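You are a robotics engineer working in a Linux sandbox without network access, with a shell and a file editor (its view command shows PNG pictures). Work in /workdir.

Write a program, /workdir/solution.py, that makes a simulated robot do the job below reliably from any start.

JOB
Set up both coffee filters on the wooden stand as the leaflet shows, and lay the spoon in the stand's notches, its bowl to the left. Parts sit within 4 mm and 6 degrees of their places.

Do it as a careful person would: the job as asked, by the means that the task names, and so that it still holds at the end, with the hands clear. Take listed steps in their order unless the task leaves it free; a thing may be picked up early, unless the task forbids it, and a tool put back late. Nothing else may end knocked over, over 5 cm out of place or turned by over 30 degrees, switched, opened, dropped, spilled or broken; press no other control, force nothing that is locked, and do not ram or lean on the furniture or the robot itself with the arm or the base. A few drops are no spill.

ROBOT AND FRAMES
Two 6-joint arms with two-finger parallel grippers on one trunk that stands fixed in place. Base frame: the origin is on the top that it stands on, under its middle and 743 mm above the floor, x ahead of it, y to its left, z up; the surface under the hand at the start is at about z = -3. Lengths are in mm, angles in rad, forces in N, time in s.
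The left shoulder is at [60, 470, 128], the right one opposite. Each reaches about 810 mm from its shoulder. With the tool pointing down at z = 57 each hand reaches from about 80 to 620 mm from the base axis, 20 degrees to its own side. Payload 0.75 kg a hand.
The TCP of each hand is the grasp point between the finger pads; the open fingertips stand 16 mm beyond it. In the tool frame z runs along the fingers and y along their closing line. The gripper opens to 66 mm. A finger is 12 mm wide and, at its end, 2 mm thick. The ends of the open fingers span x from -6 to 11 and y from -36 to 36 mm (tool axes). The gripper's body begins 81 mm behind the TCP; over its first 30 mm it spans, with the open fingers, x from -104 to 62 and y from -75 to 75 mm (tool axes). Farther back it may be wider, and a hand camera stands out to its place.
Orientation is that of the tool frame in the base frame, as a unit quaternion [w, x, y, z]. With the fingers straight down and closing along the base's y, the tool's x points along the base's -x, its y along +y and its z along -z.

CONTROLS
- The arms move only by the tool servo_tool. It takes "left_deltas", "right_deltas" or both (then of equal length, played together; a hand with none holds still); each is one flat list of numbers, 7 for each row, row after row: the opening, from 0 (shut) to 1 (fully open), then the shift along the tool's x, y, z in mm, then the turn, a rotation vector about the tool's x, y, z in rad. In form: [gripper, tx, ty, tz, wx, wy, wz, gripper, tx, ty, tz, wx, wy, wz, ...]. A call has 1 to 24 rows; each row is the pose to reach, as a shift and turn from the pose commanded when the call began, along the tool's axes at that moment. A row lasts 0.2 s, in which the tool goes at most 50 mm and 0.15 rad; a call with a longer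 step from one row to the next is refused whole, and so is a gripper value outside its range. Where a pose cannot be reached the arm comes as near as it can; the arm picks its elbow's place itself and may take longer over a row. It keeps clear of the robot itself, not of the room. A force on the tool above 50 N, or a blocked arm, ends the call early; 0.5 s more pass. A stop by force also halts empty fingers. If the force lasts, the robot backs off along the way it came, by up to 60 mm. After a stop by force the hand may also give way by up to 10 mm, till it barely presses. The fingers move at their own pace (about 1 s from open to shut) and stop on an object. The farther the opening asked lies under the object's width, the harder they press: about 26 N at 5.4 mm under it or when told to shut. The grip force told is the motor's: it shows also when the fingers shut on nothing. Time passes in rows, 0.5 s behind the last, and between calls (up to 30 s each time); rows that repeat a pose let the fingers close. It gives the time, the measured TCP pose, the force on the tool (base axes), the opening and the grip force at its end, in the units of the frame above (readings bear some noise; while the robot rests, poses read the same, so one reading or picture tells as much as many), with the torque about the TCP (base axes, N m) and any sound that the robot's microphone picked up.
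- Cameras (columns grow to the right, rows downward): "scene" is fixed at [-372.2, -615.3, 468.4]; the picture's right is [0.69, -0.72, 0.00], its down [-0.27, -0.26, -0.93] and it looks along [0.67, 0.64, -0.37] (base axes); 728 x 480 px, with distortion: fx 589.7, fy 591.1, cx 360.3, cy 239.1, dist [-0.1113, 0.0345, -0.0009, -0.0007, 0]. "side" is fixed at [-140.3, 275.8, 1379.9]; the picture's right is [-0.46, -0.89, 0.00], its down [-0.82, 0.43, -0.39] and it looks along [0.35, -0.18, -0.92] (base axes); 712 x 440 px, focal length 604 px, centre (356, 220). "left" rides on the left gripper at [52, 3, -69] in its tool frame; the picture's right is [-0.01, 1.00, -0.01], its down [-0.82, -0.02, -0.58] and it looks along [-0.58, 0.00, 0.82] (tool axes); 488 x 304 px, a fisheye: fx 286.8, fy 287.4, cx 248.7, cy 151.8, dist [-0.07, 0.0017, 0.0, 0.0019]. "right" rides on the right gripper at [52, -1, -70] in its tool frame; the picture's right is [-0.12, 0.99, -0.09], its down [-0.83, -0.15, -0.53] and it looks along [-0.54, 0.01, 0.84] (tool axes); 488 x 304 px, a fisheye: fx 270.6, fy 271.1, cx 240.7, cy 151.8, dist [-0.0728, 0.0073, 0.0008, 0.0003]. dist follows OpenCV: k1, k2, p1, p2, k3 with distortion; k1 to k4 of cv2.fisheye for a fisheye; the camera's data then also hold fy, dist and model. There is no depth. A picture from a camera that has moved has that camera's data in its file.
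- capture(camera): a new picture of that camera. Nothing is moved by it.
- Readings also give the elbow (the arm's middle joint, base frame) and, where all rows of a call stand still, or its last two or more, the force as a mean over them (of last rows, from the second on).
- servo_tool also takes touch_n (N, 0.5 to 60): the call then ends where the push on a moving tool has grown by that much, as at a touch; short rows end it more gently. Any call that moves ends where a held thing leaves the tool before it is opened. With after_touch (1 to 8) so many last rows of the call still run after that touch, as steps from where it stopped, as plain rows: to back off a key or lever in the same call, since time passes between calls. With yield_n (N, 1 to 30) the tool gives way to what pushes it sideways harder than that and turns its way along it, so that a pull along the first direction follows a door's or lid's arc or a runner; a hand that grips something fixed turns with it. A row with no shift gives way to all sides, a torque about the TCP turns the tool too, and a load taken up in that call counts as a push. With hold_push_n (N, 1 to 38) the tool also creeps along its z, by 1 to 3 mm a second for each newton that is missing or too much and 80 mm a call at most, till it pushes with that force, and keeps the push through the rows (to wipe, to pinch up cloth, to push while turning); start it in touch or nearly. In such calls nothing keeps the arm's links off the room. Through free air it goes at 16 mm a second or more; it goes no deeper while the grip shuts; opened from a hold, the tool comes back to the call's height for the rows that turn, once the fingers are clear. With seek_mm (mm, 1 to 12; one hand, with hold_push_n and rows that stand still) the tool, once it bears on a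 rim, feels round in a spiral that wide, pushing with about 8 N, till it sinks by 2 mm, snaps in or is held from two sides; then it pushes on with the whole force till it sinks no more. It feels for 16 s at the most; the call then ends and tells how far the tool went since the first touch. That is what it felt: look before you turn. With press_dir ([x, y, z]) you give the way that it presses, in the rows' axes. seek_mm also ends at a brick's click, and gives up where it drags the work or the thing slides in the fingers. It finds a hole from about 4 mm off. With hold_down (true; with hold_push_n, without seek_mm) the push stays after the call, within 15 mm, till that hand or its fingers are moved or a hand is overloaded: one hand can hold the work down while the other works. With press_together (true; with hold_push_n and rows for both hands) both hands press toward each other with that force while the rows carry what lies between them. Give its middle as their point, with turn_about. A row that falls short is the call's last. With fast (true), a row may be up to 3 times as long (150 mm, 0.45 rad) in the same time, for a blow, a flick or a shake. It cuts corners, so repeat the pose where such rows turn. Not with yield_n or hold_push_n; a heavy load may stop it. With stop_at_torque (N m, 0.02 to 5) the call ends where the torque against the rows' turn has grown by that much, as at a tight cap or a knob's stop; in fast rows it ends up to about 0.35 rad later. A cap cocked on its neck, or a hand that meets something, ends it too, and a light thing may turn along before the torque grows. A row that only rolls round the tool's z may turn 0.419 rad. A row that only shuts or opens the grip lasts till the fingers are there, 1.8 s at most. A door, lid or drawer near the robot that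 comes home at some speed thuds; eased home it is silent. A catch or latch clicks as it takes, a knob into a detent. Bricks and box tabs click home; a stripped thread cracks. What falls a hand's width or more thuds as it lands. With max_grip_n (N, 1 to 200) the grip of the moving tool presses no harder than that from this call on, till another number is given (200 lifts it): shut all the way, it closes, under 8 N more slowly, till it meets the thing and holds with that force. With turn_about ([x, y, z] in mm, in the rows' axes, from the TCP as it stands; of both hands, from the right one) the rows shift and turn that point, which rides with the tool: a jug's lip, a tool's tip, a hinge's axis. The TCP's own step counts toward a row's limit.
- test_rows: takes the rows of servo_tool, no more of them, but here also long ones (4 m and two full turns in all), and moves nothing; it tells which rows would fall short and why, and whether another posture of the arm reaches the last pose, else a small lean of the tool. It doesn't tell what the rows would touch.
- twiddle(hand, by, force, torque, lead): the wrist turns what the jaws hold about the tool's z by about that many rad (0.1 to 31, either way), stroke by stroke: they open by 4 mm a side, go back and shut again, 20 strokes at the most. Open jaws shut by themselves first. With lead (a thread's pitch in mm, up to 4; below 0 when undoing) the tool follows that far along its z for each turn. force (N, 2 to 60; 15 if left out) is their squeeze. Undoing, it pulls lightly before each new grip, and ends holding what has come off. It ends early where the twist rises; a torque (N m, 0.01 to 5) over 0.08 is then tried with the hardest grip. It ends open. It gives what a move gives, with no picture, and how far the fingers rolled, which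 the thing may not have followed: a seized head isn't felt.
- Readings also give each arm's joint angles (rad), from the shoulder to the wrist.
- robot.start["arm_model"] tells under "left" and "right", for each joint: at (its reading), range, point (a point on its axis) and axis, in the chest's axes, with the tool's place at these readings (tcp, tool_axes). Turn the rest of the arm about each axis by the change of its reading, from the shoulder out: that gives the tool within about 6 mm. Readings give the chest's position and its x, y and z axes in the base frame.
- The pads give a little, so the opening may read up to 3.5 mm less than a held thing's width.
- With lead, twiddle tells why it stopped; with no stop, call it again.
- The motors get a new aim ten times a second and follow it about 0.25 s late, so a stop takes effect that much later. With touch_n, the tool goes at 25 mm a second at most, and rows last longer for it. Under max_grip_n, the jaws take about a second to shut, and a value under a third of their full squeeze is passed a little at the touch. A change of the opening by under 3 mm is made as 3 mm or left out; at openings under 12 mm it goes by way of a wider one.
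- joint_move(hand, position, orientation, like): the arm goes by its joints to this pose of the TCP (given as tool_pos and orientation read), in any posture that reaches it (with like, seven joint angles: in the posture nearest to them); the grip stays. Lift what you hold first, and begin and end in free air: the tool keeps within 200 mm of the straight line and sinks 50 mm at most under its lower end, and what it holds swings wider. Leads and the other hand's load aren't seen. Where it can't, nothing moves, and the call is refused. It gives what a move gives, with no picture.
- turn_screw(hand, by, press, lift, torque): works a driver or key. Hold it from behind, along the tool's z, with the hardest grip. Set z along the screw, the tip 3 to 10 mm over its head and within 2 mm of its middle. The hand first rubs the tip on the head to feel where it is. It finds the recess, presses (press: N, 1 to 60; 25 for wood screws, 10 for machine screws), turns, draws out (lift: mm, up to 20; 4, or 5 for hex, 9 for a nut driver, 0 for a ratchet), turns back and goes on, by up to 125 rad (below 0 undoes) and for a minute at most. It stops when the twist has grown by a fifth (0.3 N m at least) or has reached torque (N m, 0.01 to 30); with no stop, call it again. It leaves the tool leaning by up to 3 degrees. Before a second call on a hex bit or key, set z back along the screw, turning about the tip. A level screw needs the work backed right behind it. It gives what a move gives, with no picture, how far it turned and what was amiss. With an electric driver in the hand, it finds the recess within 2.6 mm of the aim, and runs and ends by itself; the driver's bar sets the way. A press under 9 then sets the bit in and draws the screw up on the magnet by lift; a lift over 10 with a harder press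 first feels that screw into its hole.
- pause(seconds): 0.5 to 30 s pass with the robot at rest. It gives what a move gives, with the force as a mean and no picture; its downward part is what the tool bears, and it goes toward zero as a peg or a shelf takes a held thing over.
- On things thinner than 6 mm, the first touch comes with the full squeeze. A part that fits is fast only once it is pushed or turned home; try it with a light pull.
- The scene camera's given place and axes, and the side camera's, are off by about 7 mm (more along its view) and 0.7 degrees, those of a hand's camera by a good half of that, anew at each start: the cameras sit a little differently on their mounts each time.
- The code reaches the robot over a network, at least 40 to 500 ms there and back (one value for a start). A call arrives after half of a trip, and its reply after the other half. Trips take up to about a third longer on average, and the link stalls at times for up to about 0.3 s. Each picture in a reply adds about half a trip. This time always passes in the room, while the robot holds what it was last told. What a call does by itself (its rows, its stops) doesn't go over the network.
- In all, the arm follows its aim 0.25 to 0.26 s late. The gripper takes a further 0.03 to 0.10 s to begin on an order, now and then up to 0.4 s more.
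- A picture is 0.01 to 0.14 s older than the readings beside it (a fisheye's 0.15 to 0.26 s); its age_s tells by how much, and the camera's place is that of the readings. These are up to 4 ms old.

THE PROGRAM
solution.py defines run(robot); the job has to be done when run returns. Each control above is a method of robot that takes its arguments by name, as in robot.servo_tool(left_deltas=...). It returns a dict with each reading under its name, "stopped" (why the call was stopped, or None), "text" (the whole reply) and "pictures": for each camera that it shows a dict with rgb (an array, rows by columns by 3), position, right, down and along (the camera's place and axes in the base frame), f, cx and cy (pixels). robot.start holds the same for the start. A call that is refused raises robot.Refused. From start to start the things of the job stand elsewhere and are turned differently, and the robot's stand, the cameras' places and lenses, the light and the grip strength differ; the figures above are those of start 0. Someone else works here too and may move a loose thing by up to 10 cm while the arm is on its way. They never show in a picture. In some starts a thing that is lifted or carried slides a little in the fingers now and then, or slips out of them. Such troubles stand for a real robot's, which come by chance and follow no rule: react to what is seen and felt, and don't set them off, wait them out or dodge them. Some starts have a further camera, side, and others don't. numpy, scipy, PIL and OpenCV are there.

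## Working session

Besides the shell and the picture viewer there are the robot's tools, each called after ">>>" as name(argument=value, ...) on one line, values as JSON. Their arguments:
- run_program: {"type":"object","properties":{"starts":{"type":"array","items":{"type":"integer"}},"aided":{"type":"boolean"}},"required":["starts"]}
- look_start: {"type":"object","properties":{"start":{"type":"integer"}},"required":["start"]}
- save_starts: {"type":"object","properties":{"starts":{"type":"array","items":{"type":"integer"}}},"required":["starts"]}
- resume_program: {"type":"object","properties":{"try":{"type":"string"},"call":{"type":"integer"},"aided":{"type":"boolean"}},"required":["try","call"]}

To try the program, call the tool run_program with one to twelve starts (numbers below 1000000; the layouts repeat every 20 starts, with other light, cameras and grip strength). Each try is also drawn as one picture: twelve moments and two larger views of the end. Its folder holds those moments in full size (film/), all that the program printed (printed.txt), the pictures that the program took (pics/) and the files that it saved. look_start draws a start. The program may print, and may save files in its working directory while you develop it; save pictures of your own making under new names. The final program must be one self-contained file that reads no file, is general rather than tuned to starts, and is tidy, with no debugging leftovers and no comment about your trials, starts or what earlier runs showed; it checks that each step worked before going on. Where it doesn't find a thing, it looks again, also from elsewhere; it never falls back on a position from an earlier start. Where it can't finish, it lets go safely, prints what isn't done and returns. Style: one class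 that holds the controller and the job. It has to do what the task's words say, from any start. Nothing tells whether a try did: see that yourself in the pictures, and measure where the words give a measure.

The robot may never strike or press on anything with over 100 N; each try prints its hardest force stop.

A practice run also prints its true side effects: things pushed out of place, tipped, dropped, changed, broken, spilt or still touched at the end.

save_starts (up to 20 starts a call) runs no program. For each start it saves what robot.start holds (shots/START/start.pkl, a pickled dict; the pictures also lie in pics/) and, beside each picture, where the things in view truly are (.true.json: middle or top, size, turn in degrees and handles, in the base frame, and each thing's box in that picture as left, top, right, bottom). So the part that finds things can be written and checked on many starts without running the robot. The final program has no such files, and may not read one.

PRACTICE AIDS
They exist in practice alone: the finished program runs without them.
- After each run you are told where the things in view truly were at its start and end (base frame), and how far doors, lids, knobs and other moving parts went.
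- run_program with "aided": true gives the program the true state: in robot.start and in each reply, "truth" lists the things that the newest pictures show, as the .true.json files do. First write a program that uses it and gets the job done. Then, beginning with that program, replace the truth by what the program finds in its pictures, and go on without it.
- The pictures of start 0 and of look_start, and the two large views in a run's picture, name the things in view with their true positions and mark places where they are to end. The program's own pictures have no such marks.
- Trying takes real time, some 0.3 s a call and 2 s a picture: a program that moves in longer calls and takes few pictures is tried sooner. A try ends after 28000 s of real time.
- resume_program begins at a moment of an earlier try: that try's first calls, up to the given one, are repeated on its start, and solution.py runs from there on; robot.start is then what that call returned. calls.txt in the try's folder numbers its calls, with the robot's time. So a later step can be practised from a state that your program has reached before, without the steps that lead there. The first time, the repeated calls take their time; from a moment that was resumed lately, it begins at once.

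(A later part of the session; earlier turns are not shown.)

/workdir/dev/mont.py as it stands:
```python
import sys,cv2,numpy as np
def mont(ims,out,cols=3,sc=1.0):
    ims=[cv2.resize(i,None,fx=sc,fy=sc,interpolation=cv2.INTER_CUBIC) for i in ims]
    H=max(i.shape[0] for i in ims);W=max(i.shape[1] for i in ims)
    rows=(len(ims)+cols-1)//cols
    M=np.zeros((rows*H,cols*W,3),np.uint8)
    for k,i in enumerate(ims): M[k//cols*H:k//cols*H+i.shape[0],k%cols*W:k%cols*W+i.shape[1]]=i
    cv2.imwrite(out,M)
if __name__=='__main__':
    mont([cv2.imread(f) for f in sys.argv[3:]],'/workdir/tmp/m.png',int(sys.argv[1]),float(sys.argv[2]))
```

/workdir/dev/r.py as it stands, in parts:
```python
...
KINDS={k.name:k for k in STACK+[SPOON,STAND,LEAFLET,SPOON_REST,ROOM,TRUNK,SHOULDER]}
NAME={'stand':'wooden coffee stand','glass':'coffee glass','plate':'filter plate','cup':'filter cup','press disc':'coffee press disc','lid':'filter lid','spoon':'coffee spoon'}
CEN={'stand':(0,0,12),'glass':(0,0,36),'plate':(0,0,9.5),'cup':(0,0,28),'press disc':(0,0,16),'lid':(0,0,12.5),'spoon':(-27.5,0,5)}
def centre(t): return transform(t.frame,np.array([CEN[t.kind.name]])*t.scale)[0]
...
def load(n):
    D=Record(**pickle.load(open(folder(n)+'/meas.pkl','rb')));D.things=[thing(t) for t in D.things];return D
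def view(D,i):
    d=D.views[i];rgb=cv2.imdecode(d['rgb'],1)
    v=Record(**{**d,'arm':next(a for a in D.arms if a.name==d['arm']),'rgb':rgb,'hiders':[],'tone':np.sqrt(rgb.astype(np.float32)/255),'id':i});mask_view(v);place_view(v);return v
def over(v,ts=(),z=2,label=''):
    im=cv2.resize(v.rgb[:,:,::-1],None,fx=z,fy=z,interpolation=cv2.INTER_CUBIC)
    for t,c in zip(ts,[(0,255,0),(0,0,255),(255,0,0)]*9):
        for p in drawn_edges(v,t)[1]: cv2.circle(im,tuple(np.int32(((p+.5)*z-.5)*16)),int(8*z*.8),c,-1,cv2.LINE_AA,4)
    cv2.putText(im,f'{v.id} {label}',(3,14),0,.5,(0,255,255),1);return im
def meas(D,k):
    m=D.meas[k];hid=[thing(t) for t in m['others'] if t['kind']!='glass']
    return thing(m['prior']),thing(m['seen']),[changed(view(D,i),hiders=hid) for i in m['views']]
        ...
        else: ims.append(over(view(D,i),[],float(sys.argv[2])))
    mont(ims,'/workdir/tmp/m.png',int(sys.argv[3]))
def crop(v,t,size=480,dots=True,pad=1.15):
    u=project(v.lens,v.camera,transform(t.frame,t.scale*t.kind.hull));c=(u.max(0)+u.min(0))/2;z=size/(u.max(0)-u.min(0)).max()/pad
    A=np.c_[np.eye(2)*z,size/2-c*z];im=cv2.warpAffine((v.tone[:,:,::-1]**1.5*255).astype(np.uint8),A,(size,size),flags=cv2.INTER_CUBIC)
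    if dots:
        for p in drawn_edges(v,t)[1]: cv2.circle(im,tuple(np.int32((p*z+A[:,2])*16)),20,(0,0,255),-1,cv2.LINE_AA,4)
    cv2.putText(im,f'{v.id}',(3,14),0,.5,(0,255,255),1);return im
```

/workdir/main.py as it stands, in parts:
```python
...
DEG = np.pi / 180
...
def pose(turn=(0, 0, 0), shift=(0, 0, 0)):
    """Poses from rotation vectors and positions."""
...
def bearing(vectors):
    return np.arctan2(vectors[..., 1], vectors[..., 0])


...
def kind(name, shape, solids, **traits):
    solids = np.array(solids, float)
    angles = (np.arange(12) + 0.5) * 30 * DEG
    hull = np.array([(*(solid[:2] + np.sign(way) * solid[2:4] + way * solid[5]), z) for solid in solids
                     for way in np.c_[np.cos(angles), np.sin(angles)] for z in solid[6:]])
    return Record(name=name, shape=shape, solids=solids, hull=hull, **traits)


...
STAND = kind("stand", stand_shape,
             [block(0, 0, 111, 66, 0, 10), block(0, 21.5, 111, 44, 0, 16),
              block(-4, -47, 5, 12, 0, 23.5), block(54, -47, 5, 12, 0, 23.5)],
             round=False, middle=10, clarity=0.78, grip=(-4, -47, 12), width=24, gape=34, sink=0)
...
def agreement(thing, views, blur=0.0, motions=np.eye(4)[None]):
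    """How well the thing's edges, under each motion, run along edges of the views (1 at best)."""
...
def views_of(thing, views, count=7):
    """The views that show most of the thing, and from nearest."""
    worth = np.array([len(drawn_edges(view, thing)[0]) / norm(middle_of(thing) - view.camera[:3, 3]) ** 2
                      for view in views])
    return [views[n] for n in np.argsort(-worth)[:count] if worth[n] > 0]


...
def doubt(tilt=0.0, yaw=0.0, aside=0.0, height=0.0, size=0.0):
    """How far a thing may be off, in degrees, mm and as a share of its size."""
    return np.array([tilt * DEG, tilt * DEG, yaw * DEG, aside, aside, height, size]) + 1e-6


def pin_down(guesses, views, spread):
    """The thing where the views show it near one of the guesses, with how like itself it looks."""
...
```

>>> run_program(starts=[60,61,62,63,64,65,66,67,68,69], aided=true)

```text
start 60: the program ran to its end; ended at 2149 s after 1172 calls; force stops 0; side effects: none; picture: runs/031_start60/film.png
truly, at the start (base frame, mm): wooden coffee stand middle [324.0, 5.0, 19.0], turned -93.0 degrees; coffee glass middle [131.0, 313.0, 32.0], turned -16.0 degrees; filter plate middle [380.0, 204.0, 16.0], turned 145.0 degrees; filter cup middle [311.0, 311.0, 34.0], turned 113.0 degrees; coffee press disc middle [442.0, 418.0, 13.0], turned -1.0 degrees; filter lid middle [226.0, 145.0, 19.0], turned -26.0 degrees; coffee glass middle [523.0, -280.0, 32.0], turned -49.0 degrees; filter plate middle [195.0, -355.0, 8.0], turned -15.0 degrees; filter cup middle [222.0, -236.0, 34.0], turned -4.0 degrees; coffee press disc middle [128.0, -249.0, 20.0], turned 174.0 degrees; filter lid middle [104.0, -159.0, 9.0], turned -45.0 degrees; coffee spoon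 middle [208.0, 7.0, 24.0], turned -94.0 degrees; white board middle [286.0, 7.0, 2.0], turned -93.0 degrees; coffee set leaflet middle [545.0, 9.0, 130.0], turned -95.0 degrees; spoon rest middle [206.0, -20.0, 16.0], turned -94.0 degrees
truly, at the end (base frame, mm): wooden coffee stand middle [324.0, 5.0, 19.0], turned -93.0 degrees; coffee glass middle [345.0, 59.0, 52.0], turned -19.0 degrees; filter plate middle [344.0, 58.0, 91.0], turned 138.0 degrees; filter cup middle [344.0, 57.0, 118.0], turned 109.0 degrees; coffee press disc middle [344.0, 56.0, 125.0], turned -3.0 degrees; filter lid middle [345.0, 56.0, 152.0], turned -29.0 degrees; coffee glass middle [337.0, -52.0, 52.0], turned -53.0 degrees; filter plate middle [338.0, -52.0, 91.0], turned -21.0 degrees; filter cup middle [339.0, -51.0, 118.0], turned -10.0 degrees; coffee press disc middle [339.0, -49.0, 125.0], turned 49.0 degrees; filter lid middle [340.0, -50.0, 152.0], turned -48.0 degrees; coffee spoon middle [279.0, 10.0, 29.0], turned -93.0 degrees
truly, parts that move: light switch rocker turns from -7 (shut) to 7 (open) degrees: 7 at the start, 7 to 7 on the way, 7 at the end
Trouble: the plate was not where it should be.
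Trouble: the plate does not sit right.
Trouble: the cup was not where it should be.
Trouble: the spoon was not where it should be.
calls 1171 pics 179 clock 2148 real 1784 cpu 124

start 61: the program ran to its end; ended at 3038 s after 1523 calls; force stops 0; side effects: none; picture: runs/031_start61/film.png
truly, at the start (base frame, mm): wooden coffee stand middle [330.0, -71.0, 11.0], turned -92.0 degrees; coffee glass middle [395.0, 168.0, 34.0], turned -86.0 degrees; filter plate middle [333.0, 278.0, 1.0], turned 10.0 degrees; filter cup middle [124.0, 141.0, 16.0], turned -113.0 degrees; coffee press disc middle [0.0, 99.0, 5.0], turned -138.0 degrees; filter lid middle [278.0, 168.0, 12.0], turned -50.0 degrees; coffee glass middle [315.0, -325.0, 34.0], turned 53.0 degrees; filter plate middle [437.0, -397.0, 4.0], turned 17.0 degrees; filter cup middle [363.0, -249.0, 26.0], turned 29.0 degrees; coffee press disc middle [268.0, 96.0, 15.0], turned -132.0 degrees; filter lid middle [119.0, -280.0, 4.0], turned 92.0 degrees; coffee spoon middle [211.0, -71.0, 17.0], turned 90.0 degrees; white board middle [290.0, -70.0, -5.0], turned -92.0 degrees; spoon rest middle [211.0, -45.0, 9.0], turned 90.0 degrees; coffee set leaflet middle [545.0, -102.0, 123.0], turned -92.0 degrees
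truly, at the end (base frame, mm): wooden coffee stand middle [330.0, -71.0, 11.0], turned -92.0 degrees; coffee glass middle [348.0, -20.0, 43.0], turned -87.0 degrees; filter plate middle [348.0, -20.0, 80.0], turned -49.0 degrees; filter cup middle [348.0, -21.0, 105.0], turned -115.0 degrees; coffee press disc middle [348.0, -21.0, 112.0], turned -140.0 degrees; filter lid middle [348.0, -21.0, 137.0], turned -52.0 degrees; coffee glass middle [346.0, -124.0, 43.0], turned 109.0 degrees; filter plate middle [345.0, -124.0, 80.0], turned 43.0 degrees; filter cup middle [346.0, -123.0, 105.0], turned 75.0 degrees; coffee press disc middle [345.0, -123.0, 112.0], turned -136.0 degrees; filter lid middle [346.0, -124.0, 137.0], turned 91.0 degrees; coffee spoon middle [286.0, -67.0, 21.0], turned -92.0 degrees
truly, parts that move: light switch rocker turns from -7 (shut) to 7 (open) degrees: 7 at the start, 7 to 7 on the way, 7 at the end
Trouble: the glass was not where it should be.
Trouble: the cup was not where it should be.
Trouble: the stand is not to be seen.
calls 1522 pics 275 clock 3038 real 2518 cpu 200

start 62: the program ran to its end; ended at 2882 s after 1410 calls; force stops 0; side effects: none; picture: runs/031_start62/film.png
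truly, at the start (base frame, mm): wooden coffee stand middle [404.0, 35.0, 19.0], turned -99.0 degrees; coffee glass middle [371.0, 246.0, 45.0], turned -41.0 degrees; filter plate middle [495.0, 383.0, 8.0], turned -68.0 degrees; filter cup middle [228.0, 274.0, 33.0], turned 26.0 degrees; coffee press disc middle [177.0, 368.0, 14.0], turned 125.0 degrees; filter lid middle [388.0, 381.0, 15.0], turned -105.0 degrees; coffee glass middle [180.0, -71.0, 35.0], turned 121.0 degrees; filter plate middle [393.0, -342.0, 7.0], turned 141.0 degrees; filter cup middle [295.0, -122.0, 36.0], turned -121.0 degrees; coffee press disc middle [214.0, -340.0, 14.0], turned 163.0 degrees; filter lid middle [166.0, -191.0, 10.0], turned 9.0 degrees; coffee spoon middle [280.0, 54.0, 25.0], turned 86.0 degrees; spoon rest middle [282.0, 83.0, 16.0], turned 86.0 degrees; white board middle [360.0, 41.0, 1.0], turned -94.0 degrees; coffee set leaflet middle [608.0, 10.0, 129.0], turned -94.0 degrees
truly, at the end (base frame, mm): wooden coffee stand middle [404.0, 35.0, 19.0], turned -99.0 degrees; coffee glass middle [433.0, 91.0, 55.0], turned -165.0 degrees; filter plate middle [432.0, 90.0, 98.0], turned 145.0 degrees; filter cup middle [433.0, 89.0, 127.0], turned 76.0 degrees; coffee press disc middle [435.0, 89.0, 135.0], turned -3.0 degrees; filter lid middle [434.0, 89.0, 164.0], turned 152.0 degrees; coffee glass middle [415.0, -27.0, 55.0], turned 126.0 degrees; filter plate middle [415.0, -27.0, 98.0], turned 146.0 degrees; filter cup middle [415.0, -26.0, 127.0], turned 179.0 degrees; coffee press disc middle [415.0, -27.0, 135.0], turned 48.0 degrees; filter lid middle [414.0, -26.0, 164.0], turned 15.0 degrees; coffee spoon middle [356.0, 44.0, 31.0], turned -99.0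 degrees; red gift box left lid wing middle [183.0, -785.0, -2.0], turned to 0.0 degrees (shut 90.0, open 0.0)
truly, parts that move: red gift box left lid wing turns from 90 (shut) to 0 (open) degrees: 0 at the start, 0 to 0 on the way, 0 at the end; light switch rocker turns from -7 (shut) to 7 (open) degrees: 7 at the start, 7 to 7 on the way, 7 at the end; red gift box left inner wall turns from 90 (shut) to 0 (open) degrees: -0 at the start, -0 to -0 on the way, -0 at the end; red gift box left back ear turns from 90 (shut) to 0 (open) degrees: 0 at the start, 0 to 0 on the way, 0 at the end
Trouble: the glass was not where it should be.
Trouble: the cup was not where it should be.
Trouble: the cup does not sit right.
calls 1409 pics 200 clock 2882 real 2373 cpu 136

start 63: the program ran to its end; ended at 660 s after 332 calls; force stops 0; side effects: none; picture: runs/031_start63/film.png
truly, at the start (base frame, mm): wooden coffee stand middle [380.0, -6.0, 13.0], turned -87.0 degrees; coffee glass middle [441.0, 177.0, 38.0], turned 32.0 degrees; filter plate middle [477.0, 298.0, 7.0], turned 113.0 degrees; filter cup middle [367.0, 169.0, 29.0], turned 25.0 degrees; coffee press disc middle [182.0, 331.0, 14.0], turned -86.0 degrees; filter lid middle [192.0, 102.0, 10.0], turned 8.0 degrees; coffee glass middle [207.0, -370.0, 33.0], turned 145.0 degrees; filter plate middle [428.0, -186.0, 10.0], turned 7.0 degrees; filter cup middle [264.0, -146.0, 29.0], turned 36.0 degrees; coffee press disc middle [329.0, -394.0, 7.0], turned -104.0 degrees; filter lid middle [197.0, -269.0, 8.0], turned 7.0 degrees; coffee spoon middle [257.0, -11.0, 19.0], turned 93.0 degrees; spoon rest middle [255.0, 18.0, 10.0], turned 93.0 degrees; white board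 middle [344.0, -6.0, -5.0], turned -87.0 degrees; coffee set leaflet middle [608.0, 17.0, 123.0], turned -85.0 degrees
truly, at the end (base frame, mm): wooden coffee stand middle [380.0, -6.0, 13.0], turned -87.0 degrees; coffee glass middle [448.0, 187.0, 29.0], turned 162.0 degrees; filter plate middle [477.0, 298.0, 7.0], turned 113.0 degrees; filter cup middle [367.0, 169.0, 29.0], turned 25.0 degrees; coffee press disc middle [182.0, 331.0, 14.0], turned -86.0 degrees; filter lid middle [192.0, 102.0, 10.0], turned 8.0 degrees; coffee glass middle [404.0, -65.0, 48.0], turned -89.0 degrees; filter plate middle [428.0, -186.0, 10.0], turned 7.0 degrees; filter cup middle [264.0, -146.0, 29.0], turned 36.0 degrees; coffee press disc middle [329.0, -394.0, 7.0], turned -104.0 degrees; filter lid middle [197.0, -269.0, 8.0], turned 7.0 degrees; coffee spoon middle [257.0, -11.0, 19.0], turned 93.0 degrees
truly, parts that move: light switch rocker turns from -7 (shut) to 7 (open) degrees: 7 at the start, 7 to 7 on the way, 7 at the end; red gift box left inner wall turns from 90 (shut) to 0 (open) degrees: -0 at the start, -0 to -0 on the way, -0 at the end
Trouble: the glass was not where it should be.
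Trouble: no glass can be brought to its place.
Trouble: no glass can be brought to its place.
Trouble: no glass can be brought to its place.
Trouble: no glass can be brought to its place.
Not done: the glass on the left.
Not done: the plate on the left.
Not done: the plate on the right.
Not done: the cup on the left.
Not done: the cup on the right.
Not done: the press disc on the left.
Not done: the press disc on the right.
Not done: the lid on the left.
Not done: the lid on the right.
Not done: the spoon in the notches.
calls 331 pics 67 clock 660 real 702 cpu 82

start 64: the program ran to its end; ended at 2850 s after 1464 calls; force stops 0; side effects: none; picture: runs/031_start64/film.png
truly, at the start (base frame, mm): wooden coffee stand middle [236.0, -31.0, 18.0], turned -97.0 degrees; coffee glass middle [186.0, 206.0, 43.0], turned -9.0 degrees; filter plate middle [201.0, 361.0, 6.0], turned -179.0 degrees; filter cup middle [272.0, 270.0, 34.0], turned -155.0 degrees; coffee press disc middle [80.0, 139.0, 22.0], turned 35.0 degrees; filter lid middle [31.0, 246.0, 9.0], turned -149.0 degrees; coffee glass middle [249.0, -199.0, 43.0], turned 15.0 degrees; filter plate middle [221.0, -329.0, 15.0], turned 32.0 degrees; filter cup middle [131.0, -186.0, 34.0], turned -56.0 degrees; coffee press disc middle [30.0, -219.0, 17.0], turned 70.0 degrees; filter lid middle [57.0, -319.0, 18.0], turned 57.0 degrees; coffee spoon middle [112.0, -4.0, 24.0], turned -101.0 degrees; coffee set leaflet middle [455.0, 14.0, 129.0], turned -95.0 degrees; white board middle [189.0, -26.0, 1.0], turned -93.0 degrees; spoon rest middle [107.0, -32.0, 15.0], turned -101.0 degrees
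truly, at the end (base frame, mm): wooden coffee stand middle [236.0, -31.0, 18.0], turned -97.0 degrees; coffee glass middle [262.0, 25.0, 53.0], turned -18.0 degrees; filter plate middle [201.0, 361.0, 6.0], turned -179.0 degrees; filter cup middle [272.0, 270.0, 34.0], turned -155.0 degrees; coffee press disc middle [80.0, 139.0, 22.0], turned 35.0 degrees; filter lid middle [31.0, 246.0, 9.0], turned -149.0 degrees; coffee glass middle [233.0, -189.0, 33.0], turned 54.0 degrees; filter plate middle [221.0, -329.0, 15.0], turned 32.0 degrees; filter cup middle [131.0, -186.0, 34.0], turned -56.0 degrees; coffee press disc middle [30.0, -219.0, 17.0], turned 70.0 degrees; filter lid middle [57.0, -319.0, 18.0], turned 57.0 degrees; coffee spoon middle [112.0, -4.0, 24.0], turned -101.0 degrees; light switch rocker middle [600.0, 484.0, 499.0], turned to 7.0 degrees (shut -7.0, open 7.0)
truly, parts that move: light switch rocker turns from -7 (shut) to 7 (open) degrees: 7 at the start, 7 to 7 on the way, 7 at the end
Trouble: the glass was not where it should be.
Trouble: the glass was not where it should be.
Trouble: no glass can be brought to its place.
Trouble: no glass can be brought to its place.
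Trouble: no glass can be brought to its place.
Not done: the glass on the right.
Not done: the plate on the left.
Not done: the plate on the right.
Not done: the cup on the left.
Not done: the cup on the right.
Not done: the press disc on the left.
Not done: the press disc on the right.
Not done: the lid on the left.
Not done: the lid on the right.
Not done: the spoon in the notches.
calls 1463 pics 421 clock 2850 real 2359 cpu 400

start 65: the program ran to its end; ended at 3002 s after 1606 calls; force stops 0; side effects: none; picture: runs/031_start65/film.png
truly, at the start (base frame, mm): wooden coffee stand middle [333.0, -26.0, 14.0], turned -85.0 degrees; coffee glass middle [336.0, 243.0, 37.0], turned 1.0 degrees; filter plate middle [403.0, 330.0, 7.0], turned -11.0 degrees; filter cup middle [237.0, 220.0, 29.0], turned -34.0 degrees; coffee press disc middle [128.0, -76.0, 8.0], turned 80.0 degrees; filter lid middle [254.0, 324.0, 10.0], turned -157.0 degrees; coffee glass middle [350.0, -488.0, 27.0], turned -139.0 degrees; filter plate middle [439.0, -339.0, 10.0], turned 106.0 degrees; filter cup middle [268.0, -212.0, 29.0], turned -119.0 degrees; coffee press disc middle [329.0, -297.0, 18.0], turned 11.0 degrees; filter lid middle [183.0, -264.0, 15.0], turned -90.0 degrees; coffee spoon middle [215.0, -25.0, 20.0], turned 80.0 degrees; white board middle [291.0, -17.0, -2.0], turned -89.0 degrees; spoon rest middle [220.0, 0.0, 12.0], turned 80.0 degrees; coffee set leaflet middle [549.0, -39.0, 126.0], turned -89.0 degrees
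truly, at the end (base frame, mm): wooden coffee stand middle [334.0, -26.0, 14.0], turned -85.0 degrees; coffee glass middle [345.0, 28.0, 46.0], turned -134.0 degrees; filter plate middle [346.0, 28.0, 83.0], turned -124.0 degrees; filter cup middle [346.0, 26.0, 109.0], turned -32.0 degrees; coffee press disc middle [345.0, 27.0, 116.0], turned 84.0 degrees; filter lid middle [346.0, 25.0, 141.0], turned 117.0 degrees; coffee glass middle [354.0, -76.0, 46.0], turned -134.0 degrees; filter plate middle [354.0, -77.0, 83.0], turned 100.0 degrees; filter cup middle [355.0, -77.0, 109.0], turned -115.0 degrees; coffee press disc middle [355.0, -77.0, 116.0], turned 19.0 degrees; filter lid middle [355.0, -76.0, 141.0], turned -84.0 degrees; coffee spoon middle [290.0, -27.0, 25.0], turned -86.0 degrees
truly, parts that move: light switch rocker turns from -7 (shut) to 7 (open) degrees: 7 at the start, 7 to 7 on the way, 7 at the end; red gift box left lid wing turns from 90 (shut) to 0 (open) degrees: 0 at the start, 0 to 0 on the way, 0 at the end
Trouble: the glass was not where it should be.
Trouble: the plate was not where it should be.
Trouble: the lid was not where it should be.
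Trouble: the lid was not where it should be.
calls 1605 pics 292 clock 3002 real 2537 cpu 260

start 66: the program crashed; ended at 727 s after 327 calls; force stops 0; side effects: cf glass1 is still touched; picture: runs/031_start66/film.png
truly, at the start (base frame, mm): wooden coffee stand middle [353.0, -46.0, 18.0], turned -89.0 degrees; coffee glass middle [221.0, 128.0, 42.0], turned -16.0 degrees; filter plate middle [438.0, 257.0, 12.0], turned -122.0 degrees; filter cup middle [260.0, 317.0, 25.0], turned 44.0 degrees; coffee press disc middle [352.0, 107.0, 22.0], turned 99.0 degrees; filter lid middle [166.0, 296.0, 9.0], turned 127.0 degrees; coffee glass middle [352.0, -260.0, 42.0], turned 60.0 degrees; filter plate middle [399.0, -413.0, 7.0], turned -99.0 degrees; filter cup middle [157.0, -330.0, 25.0], turned -106.0 degrees; coffee press disc middle [120.0, -224.0, 12.0], turned -68.0 degrees; filter lid middle [269.0, -430.0, 9.0], turned 31.0 degrees; coffee spoon middle [231.0, -53.0, 24.0], turned 100.0 degrees; white board middle [312.0, -55.0, 0.0], turned -86.0 degrees; spoon rest middle [227.0, -24.0, 15.0], turned 100.0 degrees; coffee set leaflet middle [561.0, -39.0, 128.0], turned -86.0 degrees
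truly, at the end (base frame, mm): wooden coffee stand middle [353.0, -46.0, 18.0], turned -89.0 degrees; coffee glass middle [372.0, 12.0, 53.0], turned -16.0 degrees; filter plate middle [438.0, 257.0, 12.0], turned -122.0 degrees; filter cup middle [260.0, 317.0, 25.0], turned 44.0 degrees; coffee press disc middle [352.0, 107.0, 22.0], turned 99.0 degrees; filter lid middle [166.0, 296.0, 9.0], turned 127.0 degrees; coffee glass middle [363.0, 476.0, 250.0], turned -145.0 degrees; filter plate middle [399.0, -413.0, 7.0], turned -99.0 degrees; filter cup middle [157.0, -330.0, 25.0], turned -106.0 degrees; coffee press disc middle [120.0, -224.0, 12.0], turned -68.0 degrees; filter lid middle [269.0, -430.0, 9.0], turned 31.0 degrees; coffee spoon middle [231.0, -53.0, 24.0], turned 100.0 degrees
truly, parts that move: light switch rocker turns from -7 (shut) to 7 (open) degrees: 7 at the start, 7 to 7 on the way, 7 at the end
Trouble: the glass was not where it should be.
Trouble: the glass was not where it should be.
Trouble: the glass cannot be set down as it is held.
Trouble: the glass cannot be set down as it is held.
Trouble: the glass cannot be set down as it is held.
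Trouble: the glass cannot be set down as it is held.
Trouble: the glass cannot be set down as it is held.
Trouble: the glass cannot be set down as it is held.
Not done: the glass on the right.
Not done: the plate on the left.
Not done: the plate on the right.
Not done: the cup on the left.
Not done: the cup on the right.
Not done: the press disc on the left.
Not done: the press disc on the right.
Not done: the lid on the left.
Not done: the lid on the right.
Not done: the spoon in the notches.
calls 326 pics 69 clock 726 real 754 cpu 94
Traceback (most recent call last):
  File "solution.py", line 1618, in run
    pickle.dump(dict(arms=[changed(a,load=None) for a in c.arms],views=views,meas=_M,trace=_T,start=robot.start.get('truth'),end=end,things=[_thing(t) for t in c.things()],
    ~~~~~~~~~~~^^^^^^^^^^^^^^^^^^^^^^^^^^^^^^^^^^^^^^^^^^^^^^^^^^^^^^^^^^^^^^^^^^^^^^^^^^^^^^^^^^^^^^^^^^^^^^^^^^^^^^^^^^^^^^^^^^^^^^^^^^^^^^^^^^^^^^^^^^^^^^^^^^^^^^^^^^^^^
_pickle.PicklingError: Can't pickle <function glass_shape at 0x7f36ca192e80>: import of module '<run_path>' failed

start 67: the program ran to its end; ended at 1061 s after 473 calls; force stops 0; side effects: none; picture: runs/031_start67/film.png
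truly, at the start (base frame, mm): wooden coffee stand middle [367.0, 3.0, 14.0], turned -93.0 degrees; coffee glass middle [363.0, 273.0, 39.0], turned -2.0 degrees; filter plate middle [467.0, 289.0, 11.0], turned 75.0 degrees; filter cup middle [256.0, 397.0, 21.0], turned 142.0 degrees; coffee press disc middle [128.0, 112.0, 8.0], turned 45.0 degrees; filter lid middle [223.0, 308.0, 14.0], turned -45.0 degrees; coffee glass middle [508.0, -320.0, 29.0], turned 71.0 degrees; filter plate middle [157.0, -174.0, 8.0], turned 179.0 degrees; filter cup middle [215.0, -338.0, 25.0], turned 8.0 degrees; coffee press disc middle [164.0, -30.0, 14.0], turned 111.0 degrees; filter lid middle [314.0, -317.0, 14.0], turned 11.0 degrees; coffee spoon middle [240.0, 24.0, 20.0], turned 86.0 degrees; spoon rest middle [242.0, 53.0, 11.0], turned 86.0 degrees; white board middle [319.0, 8.0, -4.0], turned -95.0 degrees; coffee set leaflet middle [577.0, -36.0, 124.0], turned -93.0 degrees
truly, at the end (base frame, mm): wooden coffee stand middle [367.0, 3.0, 14.0], turned -93.0 degrees; coffee glass middle [388.0, 60.0, 49.0], turned -6.0 degrees; filter plate middle [434.0, 169.0, 11.0], turned 38.0 degrees; filter cup middle [256.0, 397.0, 21.0], turned 142.0 degrees; coffee press disc middle [128.0, 112.0, 8.0], turned 45.0 degrees; filter lid middle [223.0, 308.0, 14.0], turned -45.0 degrees; coffee glass middle [382.0, -58.0, 49.0], turned 66.0 degrees; filter plate middle [157.0, -174.0, 8.0], turned 179.0 degrees; filter cup middle [215.0, -338.0, 25.0], turned 8.0 degrees; coffee press disc middle [164.0, -30.0, 14.0], turned 111.0 degrees; filter lid middle [314.0, -317.0, 14.0], turned 11.0 degrees; coffee spoon middle [240.0, 24.0, 20.0], turned 86.0 degrees
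truly, parts that move: light switch rocker turns from -7 (shut) to 7 (open) degrees: 7 at the start, 7 to 7 on the way, 7 at the end
Trouble: the plate was not where it should be.
Trouble: the fingers missed the plate.
Trouble: the fingers missed the plate.
Trouble: the fingers missed the plate.
Not done: the plate on the left.
Not done: the plate on the right.
Not done: the cup on the left.
Not done: the cup on the right.
Not done: the press disc on the left.
Not done: the press disc on the right.
Not done: the lid on the left.
Not done: the lid on the right.
Not done: the spoon in the notches.
calls 472 pics 81 clock 1060 real 943 cpu 93

start 68: the program ran to its end; ended at 585 s after 301 calls; force stops 0; side effects: none; picture: runs/031_start68/film.png
truly, at the start (base frame, mm): wooden coffee stand middle [398.0, 88.0, 13.0], turned -82.0 degrees; coffee glass middle [411.0, 260.0, 37.0], turned -80.0 degrees; filter plate middle [380.0, 354.0, 11.0], turned 54.0 degrees; filter cup middle [177.0, 376.0, 24.0], turned 44.0 degrees; coffee press disc middle [195.0, 460.0, 7.0], turned -83.0 degrees; filter lid middle [279.0, 248.0, 14.0], turned -79.0 degrees; coffee glass middle [399.0, -344.0, 27.0], turned -179.0 degrees; filter plate middle [509.0, -260.0, 8.0], turned -16.0 degrees; filter cup middle [169.0, -100.0, 19.0], turned -54.0 degrees; coffee press disc middle [464.0, -168.0, 17.0], turned 137.0 degrees; filter lid middle [296.0, -123.0, 14.0], turned 124.0 degrees; coffee spoon middle [270.0, 73.0, 19.0], turned -79.0 degrees; white board middle [348.0, 78.0, -4.0], turned -87.0 degrees; spoon rest middle [274.0, 52.0, 11.0], turned -80.0 degrees; coffee set leaflet middle [595.0, 133.0, 124.0], turned -86.0 degrees; red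 gift box left lid wing middle [281.0, -763.0, -7.0], turned to 0.0 degrees (shut 90.0, open 0.0)
truly, at the end (base frame, mm): wooden coffee stand middle [398.0, 88.0, 13.0], turned -82.0 degrees; coffee glass middle [470.0, 222.0, 28.0], turned -108.0 degrees; filter plate middle [380.0, 354.0, 11.0], turned 54.0 degrees; filter cup middle [177.0, 376.0, 24.0], turned 44.0 degrees; coffee press disc middle [195.0, 460.0, 7.0], turned -83.0 degrees; filter lid middle [279.0, 248.0, 14.0], turned -79.0 degrees; coffee glass middle [422.0, 35.0, 47.0], turned -142.0 degrees; filter plate middle [509.0, -260.0, 8.0], turned -16.0 degrees; filter cup middle [169.0, -100.0, 19.0], turned -54.0 degrees; coffee press disc middle [464.0, -168.0, 17.0], turned 137.0 degrees; filter lid middle [296.0, -123.0, 14.0], turned 124.0 degrees; coffee spoon middle [270.0, 73.0, 19.0], turned -79.0 degrees; red gift box left lid wing middle [281.0, -763.0, -7.0], turned to 0.0 degrees (shut 90.0, open 0.0); red gift box left inner wall middle [121.0, -688.0, -7.0], turned to -0.0 degrees (shut 90.0, open 0.0); red gift box left back ear middle [202.0, -760.0, -7.0], turned to 0.0 degrees (shut 90.0, open 0.0); red gift box left wall top middle [123.0, -720.0, -7.0], turned to -0.0 degrees (shut 90.0, open 0.0)
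truly, parts that move: red gift box left lid wing turns from 90 (shut) to 0 (open) degrees: 0 at the start, 0 to 0 on the way, 0 at the end; red gift box left inner wall turns from 90 (shut) to 0 (open) degrees: -0 at the start, -0 to -0 on the way, -0 at the end; red gift box left back ear turns from 90 (shut) to 0 (open) degrees: 0 at the start, 0 to 0 on the way, 0 at the end; red gift box left wall top turns from 90 (shut) to 0 (open) degrees: -0 at the start, -0 to -0 on the way, -0 at the end; light switch rocker turns from -7 (shut) to 7 (open) degrees: 7 at the start, 7 to 7 on the way, 7 at the end
Trouble: the glass was not where it should be.
Trouble: no glass can be brought to its place.
Trouble: no glass can be brought to its place.
Trouble: no glass can be brought to its place.
Trouble: no glass can be brought to its place.
Not done: the glass on the left.
Not done: the plate on the left.
Not done: the plate on the right.
Not done: the cup on the left.
Not done: the cup on the right.
Not done: the press disc on the left.
Not done: the press disc on the right.
Not done: the lid on the left.
Not done: the lid on the right.
Not done: the spoon in the notches.
calls 300 pics 66 clock 584 real 673 cpu 93

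start 69: the program ran to its end; ended at 7024 s after 3349 calls; force stops 0; side effects: none; picture: runs/031_start69/film.png
truly, at the start (base frame, mm): wooden coffee stand middle [370.0, 87.0, 16.0], turned -93.0 degrees; coffee glass middle [436.0, 256.0, 39.0], turned 41.0 degrees; filter plate middle [436.0, 465.0, 4.0], turned 115.0 degrees; filter cup middle [300.0, 246.0, 31.0], turned 160.0 degrees; coffee press disc middle [312.0, 488.0, 10.0], turned -62.0 degrees; filter lid middle [155.0, 287.0, 7.0], turned 157.0 degrees; coffee glass middle [283.0, -129.0, 39.0], turned -21.0 degrees; filter plate middle [417.0, -244.0, 13.0], turned 99.0 degrees; filter cup middle [152.0, -93.0, 22.0], turned -164.0 degrees; coffee press disc middle [172.0, -201.0, 17.0], turned -82.0 degrees; filter lid middle [385.0, -92.0, 16.0], turned -144.0 degrees; coffee spoon middle [250.0, 100.0, 22.0], turned 86.0 degrees; spoon rest middle [252.0, 127.0, 13.0], turned 86.0 degrees; white board middle [331.0, 88.0, -1.0], turned -93.0 degrees; coffee set leaflet middle [591.0, 90.0, 127.0], turned -93.0 degrees
truly, at the end (base frame, mm): wooden coffee stand middle [371.0, 86.0, 16.0], turned -93.0 degrees; coffee glass middle [390.0, 139.0, 49.0], turned -71.0 degrees; filter plate middle [391.0, 138.0, 87.0], turned 112.0 degrees; filter cup middle [391.0, 138.0, 113.0], turned -76.0 degrees; coffee press disc middle [392.0, 138.0, 120.0], turned -65.0 degrees; filter lid middle [392.0, 138.0, 147.0], turned 155.0 degrees; coffee glass middle [386.0, 31.0, 49.0], turned -24.0 degrees; filter plate middle [386.0, 31.0, 87.0], turned 140.0 degrees; filter cup middle [387.0, 31.0, 113.0], turned -166.0 degrees; coffee press disc middle [387.0, 30.0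, 120.0], turned -161.0 degrees; filter lid middle [387.0, 31.0, 147.0], turned -149.0 degrees; coffee spoon middle [327.0, 89.0, 27.0], turned -93.0 degrees; red gift box left lid wing middle [176.0, -742.0, -4.0], turned to 0.0 degrees (shut 90.0, open 0.0); gift box leaflet middle [442.0, -848.0, 127.0], turned -93.0 degrees; spoon rest middle [252.0, 127.0, 13.0], turned 87.0 degrees
truly, parts that move: red gift box left lid wing turns from 90 (shut) to 0 (open) degrees: 0 at the start, 0 to 0 on the way, 0 at the end
Trouble: the glass was not where it should be.
Trouble: no glass can be brought to its place.
Trouble: no glass can be brought to its place.
Trouble: no glass can be brought to its place.
Trouble: the cup was not where it should be.
Trouble: the lid does not sit right.
calls 3348 pics 788 clock 7024 real 5217 cpu 668
```

```bash
cd /workdir; grep -h "HOOK" runs/031_*/log.txt | sed 's/  */ /g;s/HOOK //;s/^ *[0-9]* //' | tr '\n' ';' | sed 's/;tip/\ntip/g'; echo; for s in 66 64 67; do echo == $s; awk '/HOOK (TIP|DROP)/{f=1} f' runs/031_start$s/log.txt | grep -v "meas stand\|creep \|lift" | sed 's/  */ /g;s/\[ /[/g' | cut -c1-100 | head -17; done
```

```text
tip [] drop ['spoon', 'plate', 'cup'];DROP plate [373. 204.7 113.2];DROP cup [ 263.5 -157.7 118.1];DROP spoon [198.1 -19.1 121.3]
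tip ['glass', 'cup'] drop [];TIP glass;TIP cup
tip ['glass', 'cup'] drop [];TIP glass;TIP cup
tip ['glass', 'cup'] drop [];TIP glass
tip ['glass', 'cup'] drop [];TIP glass
tip [] drop ['plate', 'lid', 'glass'];DROP glass [353.4 72.8 61.8];DROP plate [ 403.4 -183.2 149.3];DROP lid [ 249.5 -174.8 176.2]
tip ['glass', 'cup'] drop [];TIP glass
tip [] drop ['plate', 'press disc', 'cup'];DROP plate [412.6 81.1 129.6]
tip [] drop ['cup', 'glass', 'spoon'];DROP glass [423.9 236.7 62.2]
tip ['glass', 'cup'] drop [];TIP glass;TIP cup;
== 66
 144 HOOK TIP glass
 145 grip 66 -> 66.0 0.2 [-0.3 -0.7 -2.5]
 148 grip 0 -> 0.0 26.1 [0.1 -0. 1.2]
 150 meas glass [37] like 0.36 d [5.6 -3.1 1.5] tilt 47.6>43.6
 152 grip 66 -> 66.0 0.0 [-0.3 -0.2 0.1]
 172 FAIL pick the glass was not where it should be
 180 PICK glass right [315.2 -129.9 -3.8] tilt 29 polar [51.1 397.2 65.6 38.3 -4.6 -14.9]
 184 meas glass [45] like 0.30 d [1.2 7. -2.2] tilt 29.2>31.0
 210 meas glass [51, 52] like 0.32 d [-7. 2.8 3.2] tilt 22.9>33.3
 218 meas glass [53, 54] like 0.68 d [6.1 0.9 -5.1] tilt 17.4>35.0
 226 meas glass [55, 56] like 0.15 d [5.8 2.5 -4.2] tilt 30.9>24.2
 226 FAIL pick the glass was not where it should be
 235 PICK glass left [226.1 125.9 5.5] tilt 0 polar [-64.3 381.3 82.7 4.3 0. -14. ]
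 242 meas glass [59] like 1.21 d [0. -0.1 0.5] tilt 0.1>0.3
 245 meas glass [59, 60] like 1.06 d [0.2 -0. -0.4] tilt 0.3>0.2
 260 grip 0 -> 59.0 15.7 [0.3 0.1 0. ]
 263 meas glass [61] like 0.96 d [0. 0.5 0.2] tilt 3.5>3.6
== 64
 144 HOOK TIP glass
 145 grip 66 -> 65.9 0.1 [-0. 0. -0.1]
 148 grip 0 -> 0.0 6.2 [-0.2 -0.4 1.2]
 150 meas glass [37] like 0.19 d [-2.1 -4.4 2.4] tilt 47.6>53.2
 152 grip 66 -> 65.5 0.1 [0. 0. 0.]
 180 meas glass [43, 44] like 0.33 d [4.8 -2.6 -7.8] tilt 6.2>32.5
 180 FAIL pick the glass was not where it should be
 188 PICK glass left [187.4 205.5 5.2] tilt 0 polar [-64.2 296.8 80.9 4.2 -0.2 0. ]
 194 meas glass [47] like 1.00 d [0.4 -0.3 -0.4] tilt 0.2>0.4
 197 meas glass [47, 48] like 1.06 d [-0. 0.2 -0.2] tilt 0.4>0.4
 213 grip 0 -> 57.3 17.6 [0. -0.1 -0.8]
 216 meas glass [49] like 0.95 d [-0.4 -0.1 -0.1] tilt 4.7>4.9
 220 meas glass [50] like 1.25 d [-0. 0.2 0.2] tilt 0.7>0.9
 229 land 5 off [0.3 0.9 -0.3] [-2.7, 4.9, 2.0]
 231 meas glass [51] like 1.39 d [-0. -0. 0.3] tilt 1.9>1.8
 231 LOWERED glass [0.2 0.9 0. ] tilt 1.8
 233 grip 66 -> 65.9 0.1 [0.1 -0. -0. ]
== 67
 261 HOOK DROP plate [412.6 81.1 129.6]
 262 grip 15 -> 14.5 0.1 [0.4 -0.2 0.5]
 264 grip 0 -> 0.0 25.6 [-0. 0.1 -0.1]
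 266 meas plate [51] like 0.19 d [-2.6 4.5 -3.3] tilt 0.8>4.5
 268 grip 14 -> 13.9 0.0 [0.2 0.3 0.4]
 288 FAIL set_up the plate was not where it should be
 307 meas glass [59, 60] like 1.44 d [0.1 0.3 -0.3] tilt 0.3>0.2
 318 meas glass [61, 62] like 1.32 d [-0. 0.5 0.2] tilt 0.3>0.2
 318 PICK plate left [442. 162.3 5.3] tilt 2 polar [-42.3 482.9 34. -17.7 -1.2 -1. ]
 326 meas plate [63] like 0.67 d [-0.3 -1.4 -0.2] tilt 1.5>1.1
 329 meas plate [63, 64] like 0.70 d [0.4 -0.1 0.9] tilt 1.1>0.6
 344 creepFAIL 9 from [-0.2 -0.5 -12.2] to [-1.2 1.2 -3.5] j3 82
 346 grip 14 -> 13.9 0.1 [1.7 1.7 -0.1]
 348 FAIL pick the fingers missed the plate
 366 meas glass [67, 68] like 1.43 d [-0.3 0.1 0. ] tilt 0.2>0.3
 377 meas glass [69, 70] like 1.31 d [-0.1 0.3 0.1] tilt 0.2>0.3
 377 PICK plate left [442.1 161.2 6. ] tilt 1 polar [-41.6 470.1 34.3 -48.4 -0.6 0.3]
```

```bash
cd /workdir && ./lg 31_66 285 330 | grep -v "meas stand" | head -14; echo; ./lg 31_64 240 420 | grep -v "meas stand" | head -14; echo; for s in 61 62 69; do awk '/PICK.*tilt [89][0-9] /{f=1} /DONE/{f=0} f' runs/031_start$s/log.txt | grep "PICK\|meas [gc]" | sed 's/  */ /g;s/\[ /[/g;s/ meas [a-z]* \[[0-9, ]*\] like//;s/ d \[.*\] tilt//;s/^ *[0-9]*//;s/polar.*//' | tr '\n' '|' | sed 's/PICK/\nPICK/g'; done; echo; grep -B6 "not to be seen" runs/031_start61/log.txt | cut -c1-90
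cd dev; cat > t4.py <<'E'
from r import *
ims=[]
for n,kind in(('31_63','glass'),('31_68','glass'),('31_64','glass'),('31_69','glass'),('31_67','plate')):
    D=load(n);st=next(t for t in D.things if t.kind is STAND);S=next(t for t in D.end if 'stand' in t['name']);off=centre(st)-S['centre']
    I=[(i,t) for i,v in enumerate(D.views[:90]) for t in v['truth'] if t['name']==NAME[kind] and t['tilt']>70];T=I[3][1];V=[view(D,i) for i,t in I if norm(np.subtract(t['centre'],T['centre']))<3]
    G=[Record(kind=KINDS[kind],scale=st.scale,frame=pose(y*DEG*Z,np.array(T['centre'])+off)@pose(T['tilt']*DEG*X)@pose(shift=-np.array(CEN[kind])*st.scale)) for y in range(0,360,30)]
    s=pin_down(G,V,doubt(3,8,5,4));print(n,T['centre'],T['tilt'],len(V),f'{s.likeness:.2f} raw {agreement(s,views_of(s,V))[0]/s.kind.clarity:.2f} dir {bearing(s.frame[:3,2])/DEG:.0f}',centre(s)-off)
    ims+=[crop(v,s,200,pad=2.2,dots=k%2) for k,v in enumerate(views_of(s,V,2))]
mont(ims[::2]+ims[1::2],'/workdir/tmp/m.png',5)
E
python3 t4.py
```

```text
290 meas glass [64, 65] like 1.43 d [0.7 0. -0.4] tilt 0.0>0.1
290 DONE glass [-55.9 18.7 9.6] tilt 0.1 calls 55
290 PICK glass left [360.5 -259.6 33.6] tilt 87 polar [-67.1 717. 49.1 -10.5 7.9 -51.6]
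295 meas glass [66] like 1.01 d [-0.4 -0.4 -0.6] tilt 86.9>86.7
298 meas glass [66, 67] like 1.01 d [0.2 -0. 0.3] tilt 86.7>86.9
304 creep 6 from [1.3 0.8 -15.9] to [0.1 0.3 0.6] j3 54
317 creep 13 from [0.1 0.3 -34.5] to [0.1 -0.3 0.1] j3 55
318 grip 0 -> 58.6 15.6 [-0. -0.1 0.1]
320 lift 25 n2 went [0.8 -1.3 26.5]
322 meas glass [68] like 1.03 d [-0.3 1.8 -7.7] tilt 89.2>68.6
322 FAIL set_up the glass cannot be set down as it is held
322 FAIL lower the glass cannot be set down as it is held
322 FAIL lower the glass cannot be set down as it is held
322 FAIL lower the glass cannot be set down as it is held

241 meas glass [52, 53] like 1.35 d [0.8 0.9 -0.6] tilt 0.0>0.3
241 DONE glass [-56.8 18.5 9.4] tilt 0.3 calls 53
241 PICK glass right [122.3 -415.1 44.6] tilt 98 polar [62.5 144.6 45.9 -151.1 -9.4 -62.6]
248 meas glass [54] like 0.61 d [-0.2 -5.2 0.] tilt 98.0>88.8
253 meas glass [54, 55] like 0.46 d [6.2 -0.3 -0.5] tilt 88.8>88.8

 
PICK glass right [310.7 -312.6 23.8] tilt 87 | 0.75 86.9>86.4| 0.83 86.4>86.1| 1.01 85.9>87.7| 1.00 1.0>0.9| 0.91 0.1>1.2| 1.17 0.9>0.2| 1.34 0.0>0.4| 
PICK glass left [463.5 241.5 28.7] tilt 87 | 0.59 87.0>89.3| 0.66 89.3>88.5| 1.07 88.2>86.5| 1.33 0.6>1.5| 1.58 1.3>1.2| 1.43 0.0>0.3|
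31_63 [448.0, 187.0, 29.0] 87 30 0.46 raw 0.75 dir 73 [445.4 188.3  29. ]
31_68 [470.0, 222.0, 28.0] 87 29 0.77 raw 0.77 dir -19 [470.4 222.9  26.7]
31_64 [233.0, -189.0, 33.0] 87 53 0.54 raw 0.68 dir 140 [ 232.7 -189.5   32.9]
31_69 [433.0, 229.0, 31.0] 87 53 0.63 raw 0.62 dir -157 [434.  229.4  32.3]
31_67 [434.0, 167.0, 11.0] 180 22 0.68 raw 0.68 dir 9 [435.8 166.2  11.2]
```

View /workdir/tmp/m.png

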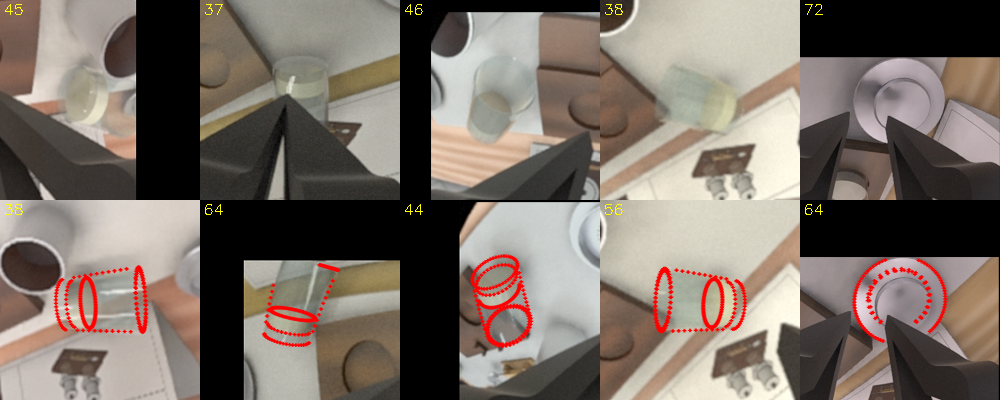

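```bash
cd /workdir; grep -h "meas stand \[[0-9]*, " runs/029*/log.txt runs/03*/log.txt | sed 's/.*like //;s/tilt.*//;s/  */ /g;s/\[ /[/' | sort -n | head -16 | tr '\n' '|'; grep -h "meas stand \[[0-9]*, " runs/029*/log.txt runs/03*/log.txt | wc -l; grep -n "meas stand \[[0-9]*, \|DONE sp" runs/031_start61/log.txt | tail -6 | cut -c1-80
cd dev; cat > t5.py <<'E'
from r import *
D=load('31_61');ks=[k for k,m in enumerate(D.meas) if m['prior']['kind']=='stand' and len(m['views'])>1 and m['seen']['likeness']<.72]
p,s,vs=meas(D,ks[0]);mont([over(v,[s],1.1) for v in vs],'/workdir/tmp/m.png',2)
E
python3 t5.py
```

```text
0.23 d [0.1 0.2 -0.4] |0.33 d [-18. 3.3 -0.4] |0.60 d [0. -0. -0.] |0.61 d [3.1 -1.8 0.2] |0.66 d [0. -0.2 0.5] |0.69 d [-0.2 0.1 -0. ] |0.69 d [0.1 -0.5 0.3] |0.69 d [0.1 0. -0.1] |0.69 d [0.6 -0.5 -0.5] |0.70 d [3.9 -2.1 -0. ] |0.72 d [0. -0.1 0. ] |0.72 d [0.3 0.3 -0.4] |0.72 d [0.5 -0.4 -0.2] |0.72 d [0.5 0.1 -0.5] |0.73 d [-0.1 0.3 -0.3] |0.74 d [-0.1 0.2 0.2] |198
128: 698   meas stand [130, 131] like 0.84 d [-0.4 -0.6 -0.2] tilt 0.0>0.0
215:1027   meas stand [166, 167] like 0.83 d [ 0.2  0.6 -0.4] tilt 0.0>0.0
274:1237 DONE spoon [ 24.3 -48.6  19.1] tilt 0.6 calls 75
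275:1244   meas stand [193, 194] like 0.66 d [ 0.  -0.2  0.5] tilt 0.0>0.0
276:1358   meas stand [227, 228] like 0.72 d [ 0.  -0.1  0. ] tilt 0.0>0.0
280:1388   meas stand [235, 236] like 0.69 d [-0.2  0.1 -0. ] tilt 0.0>0.0
```

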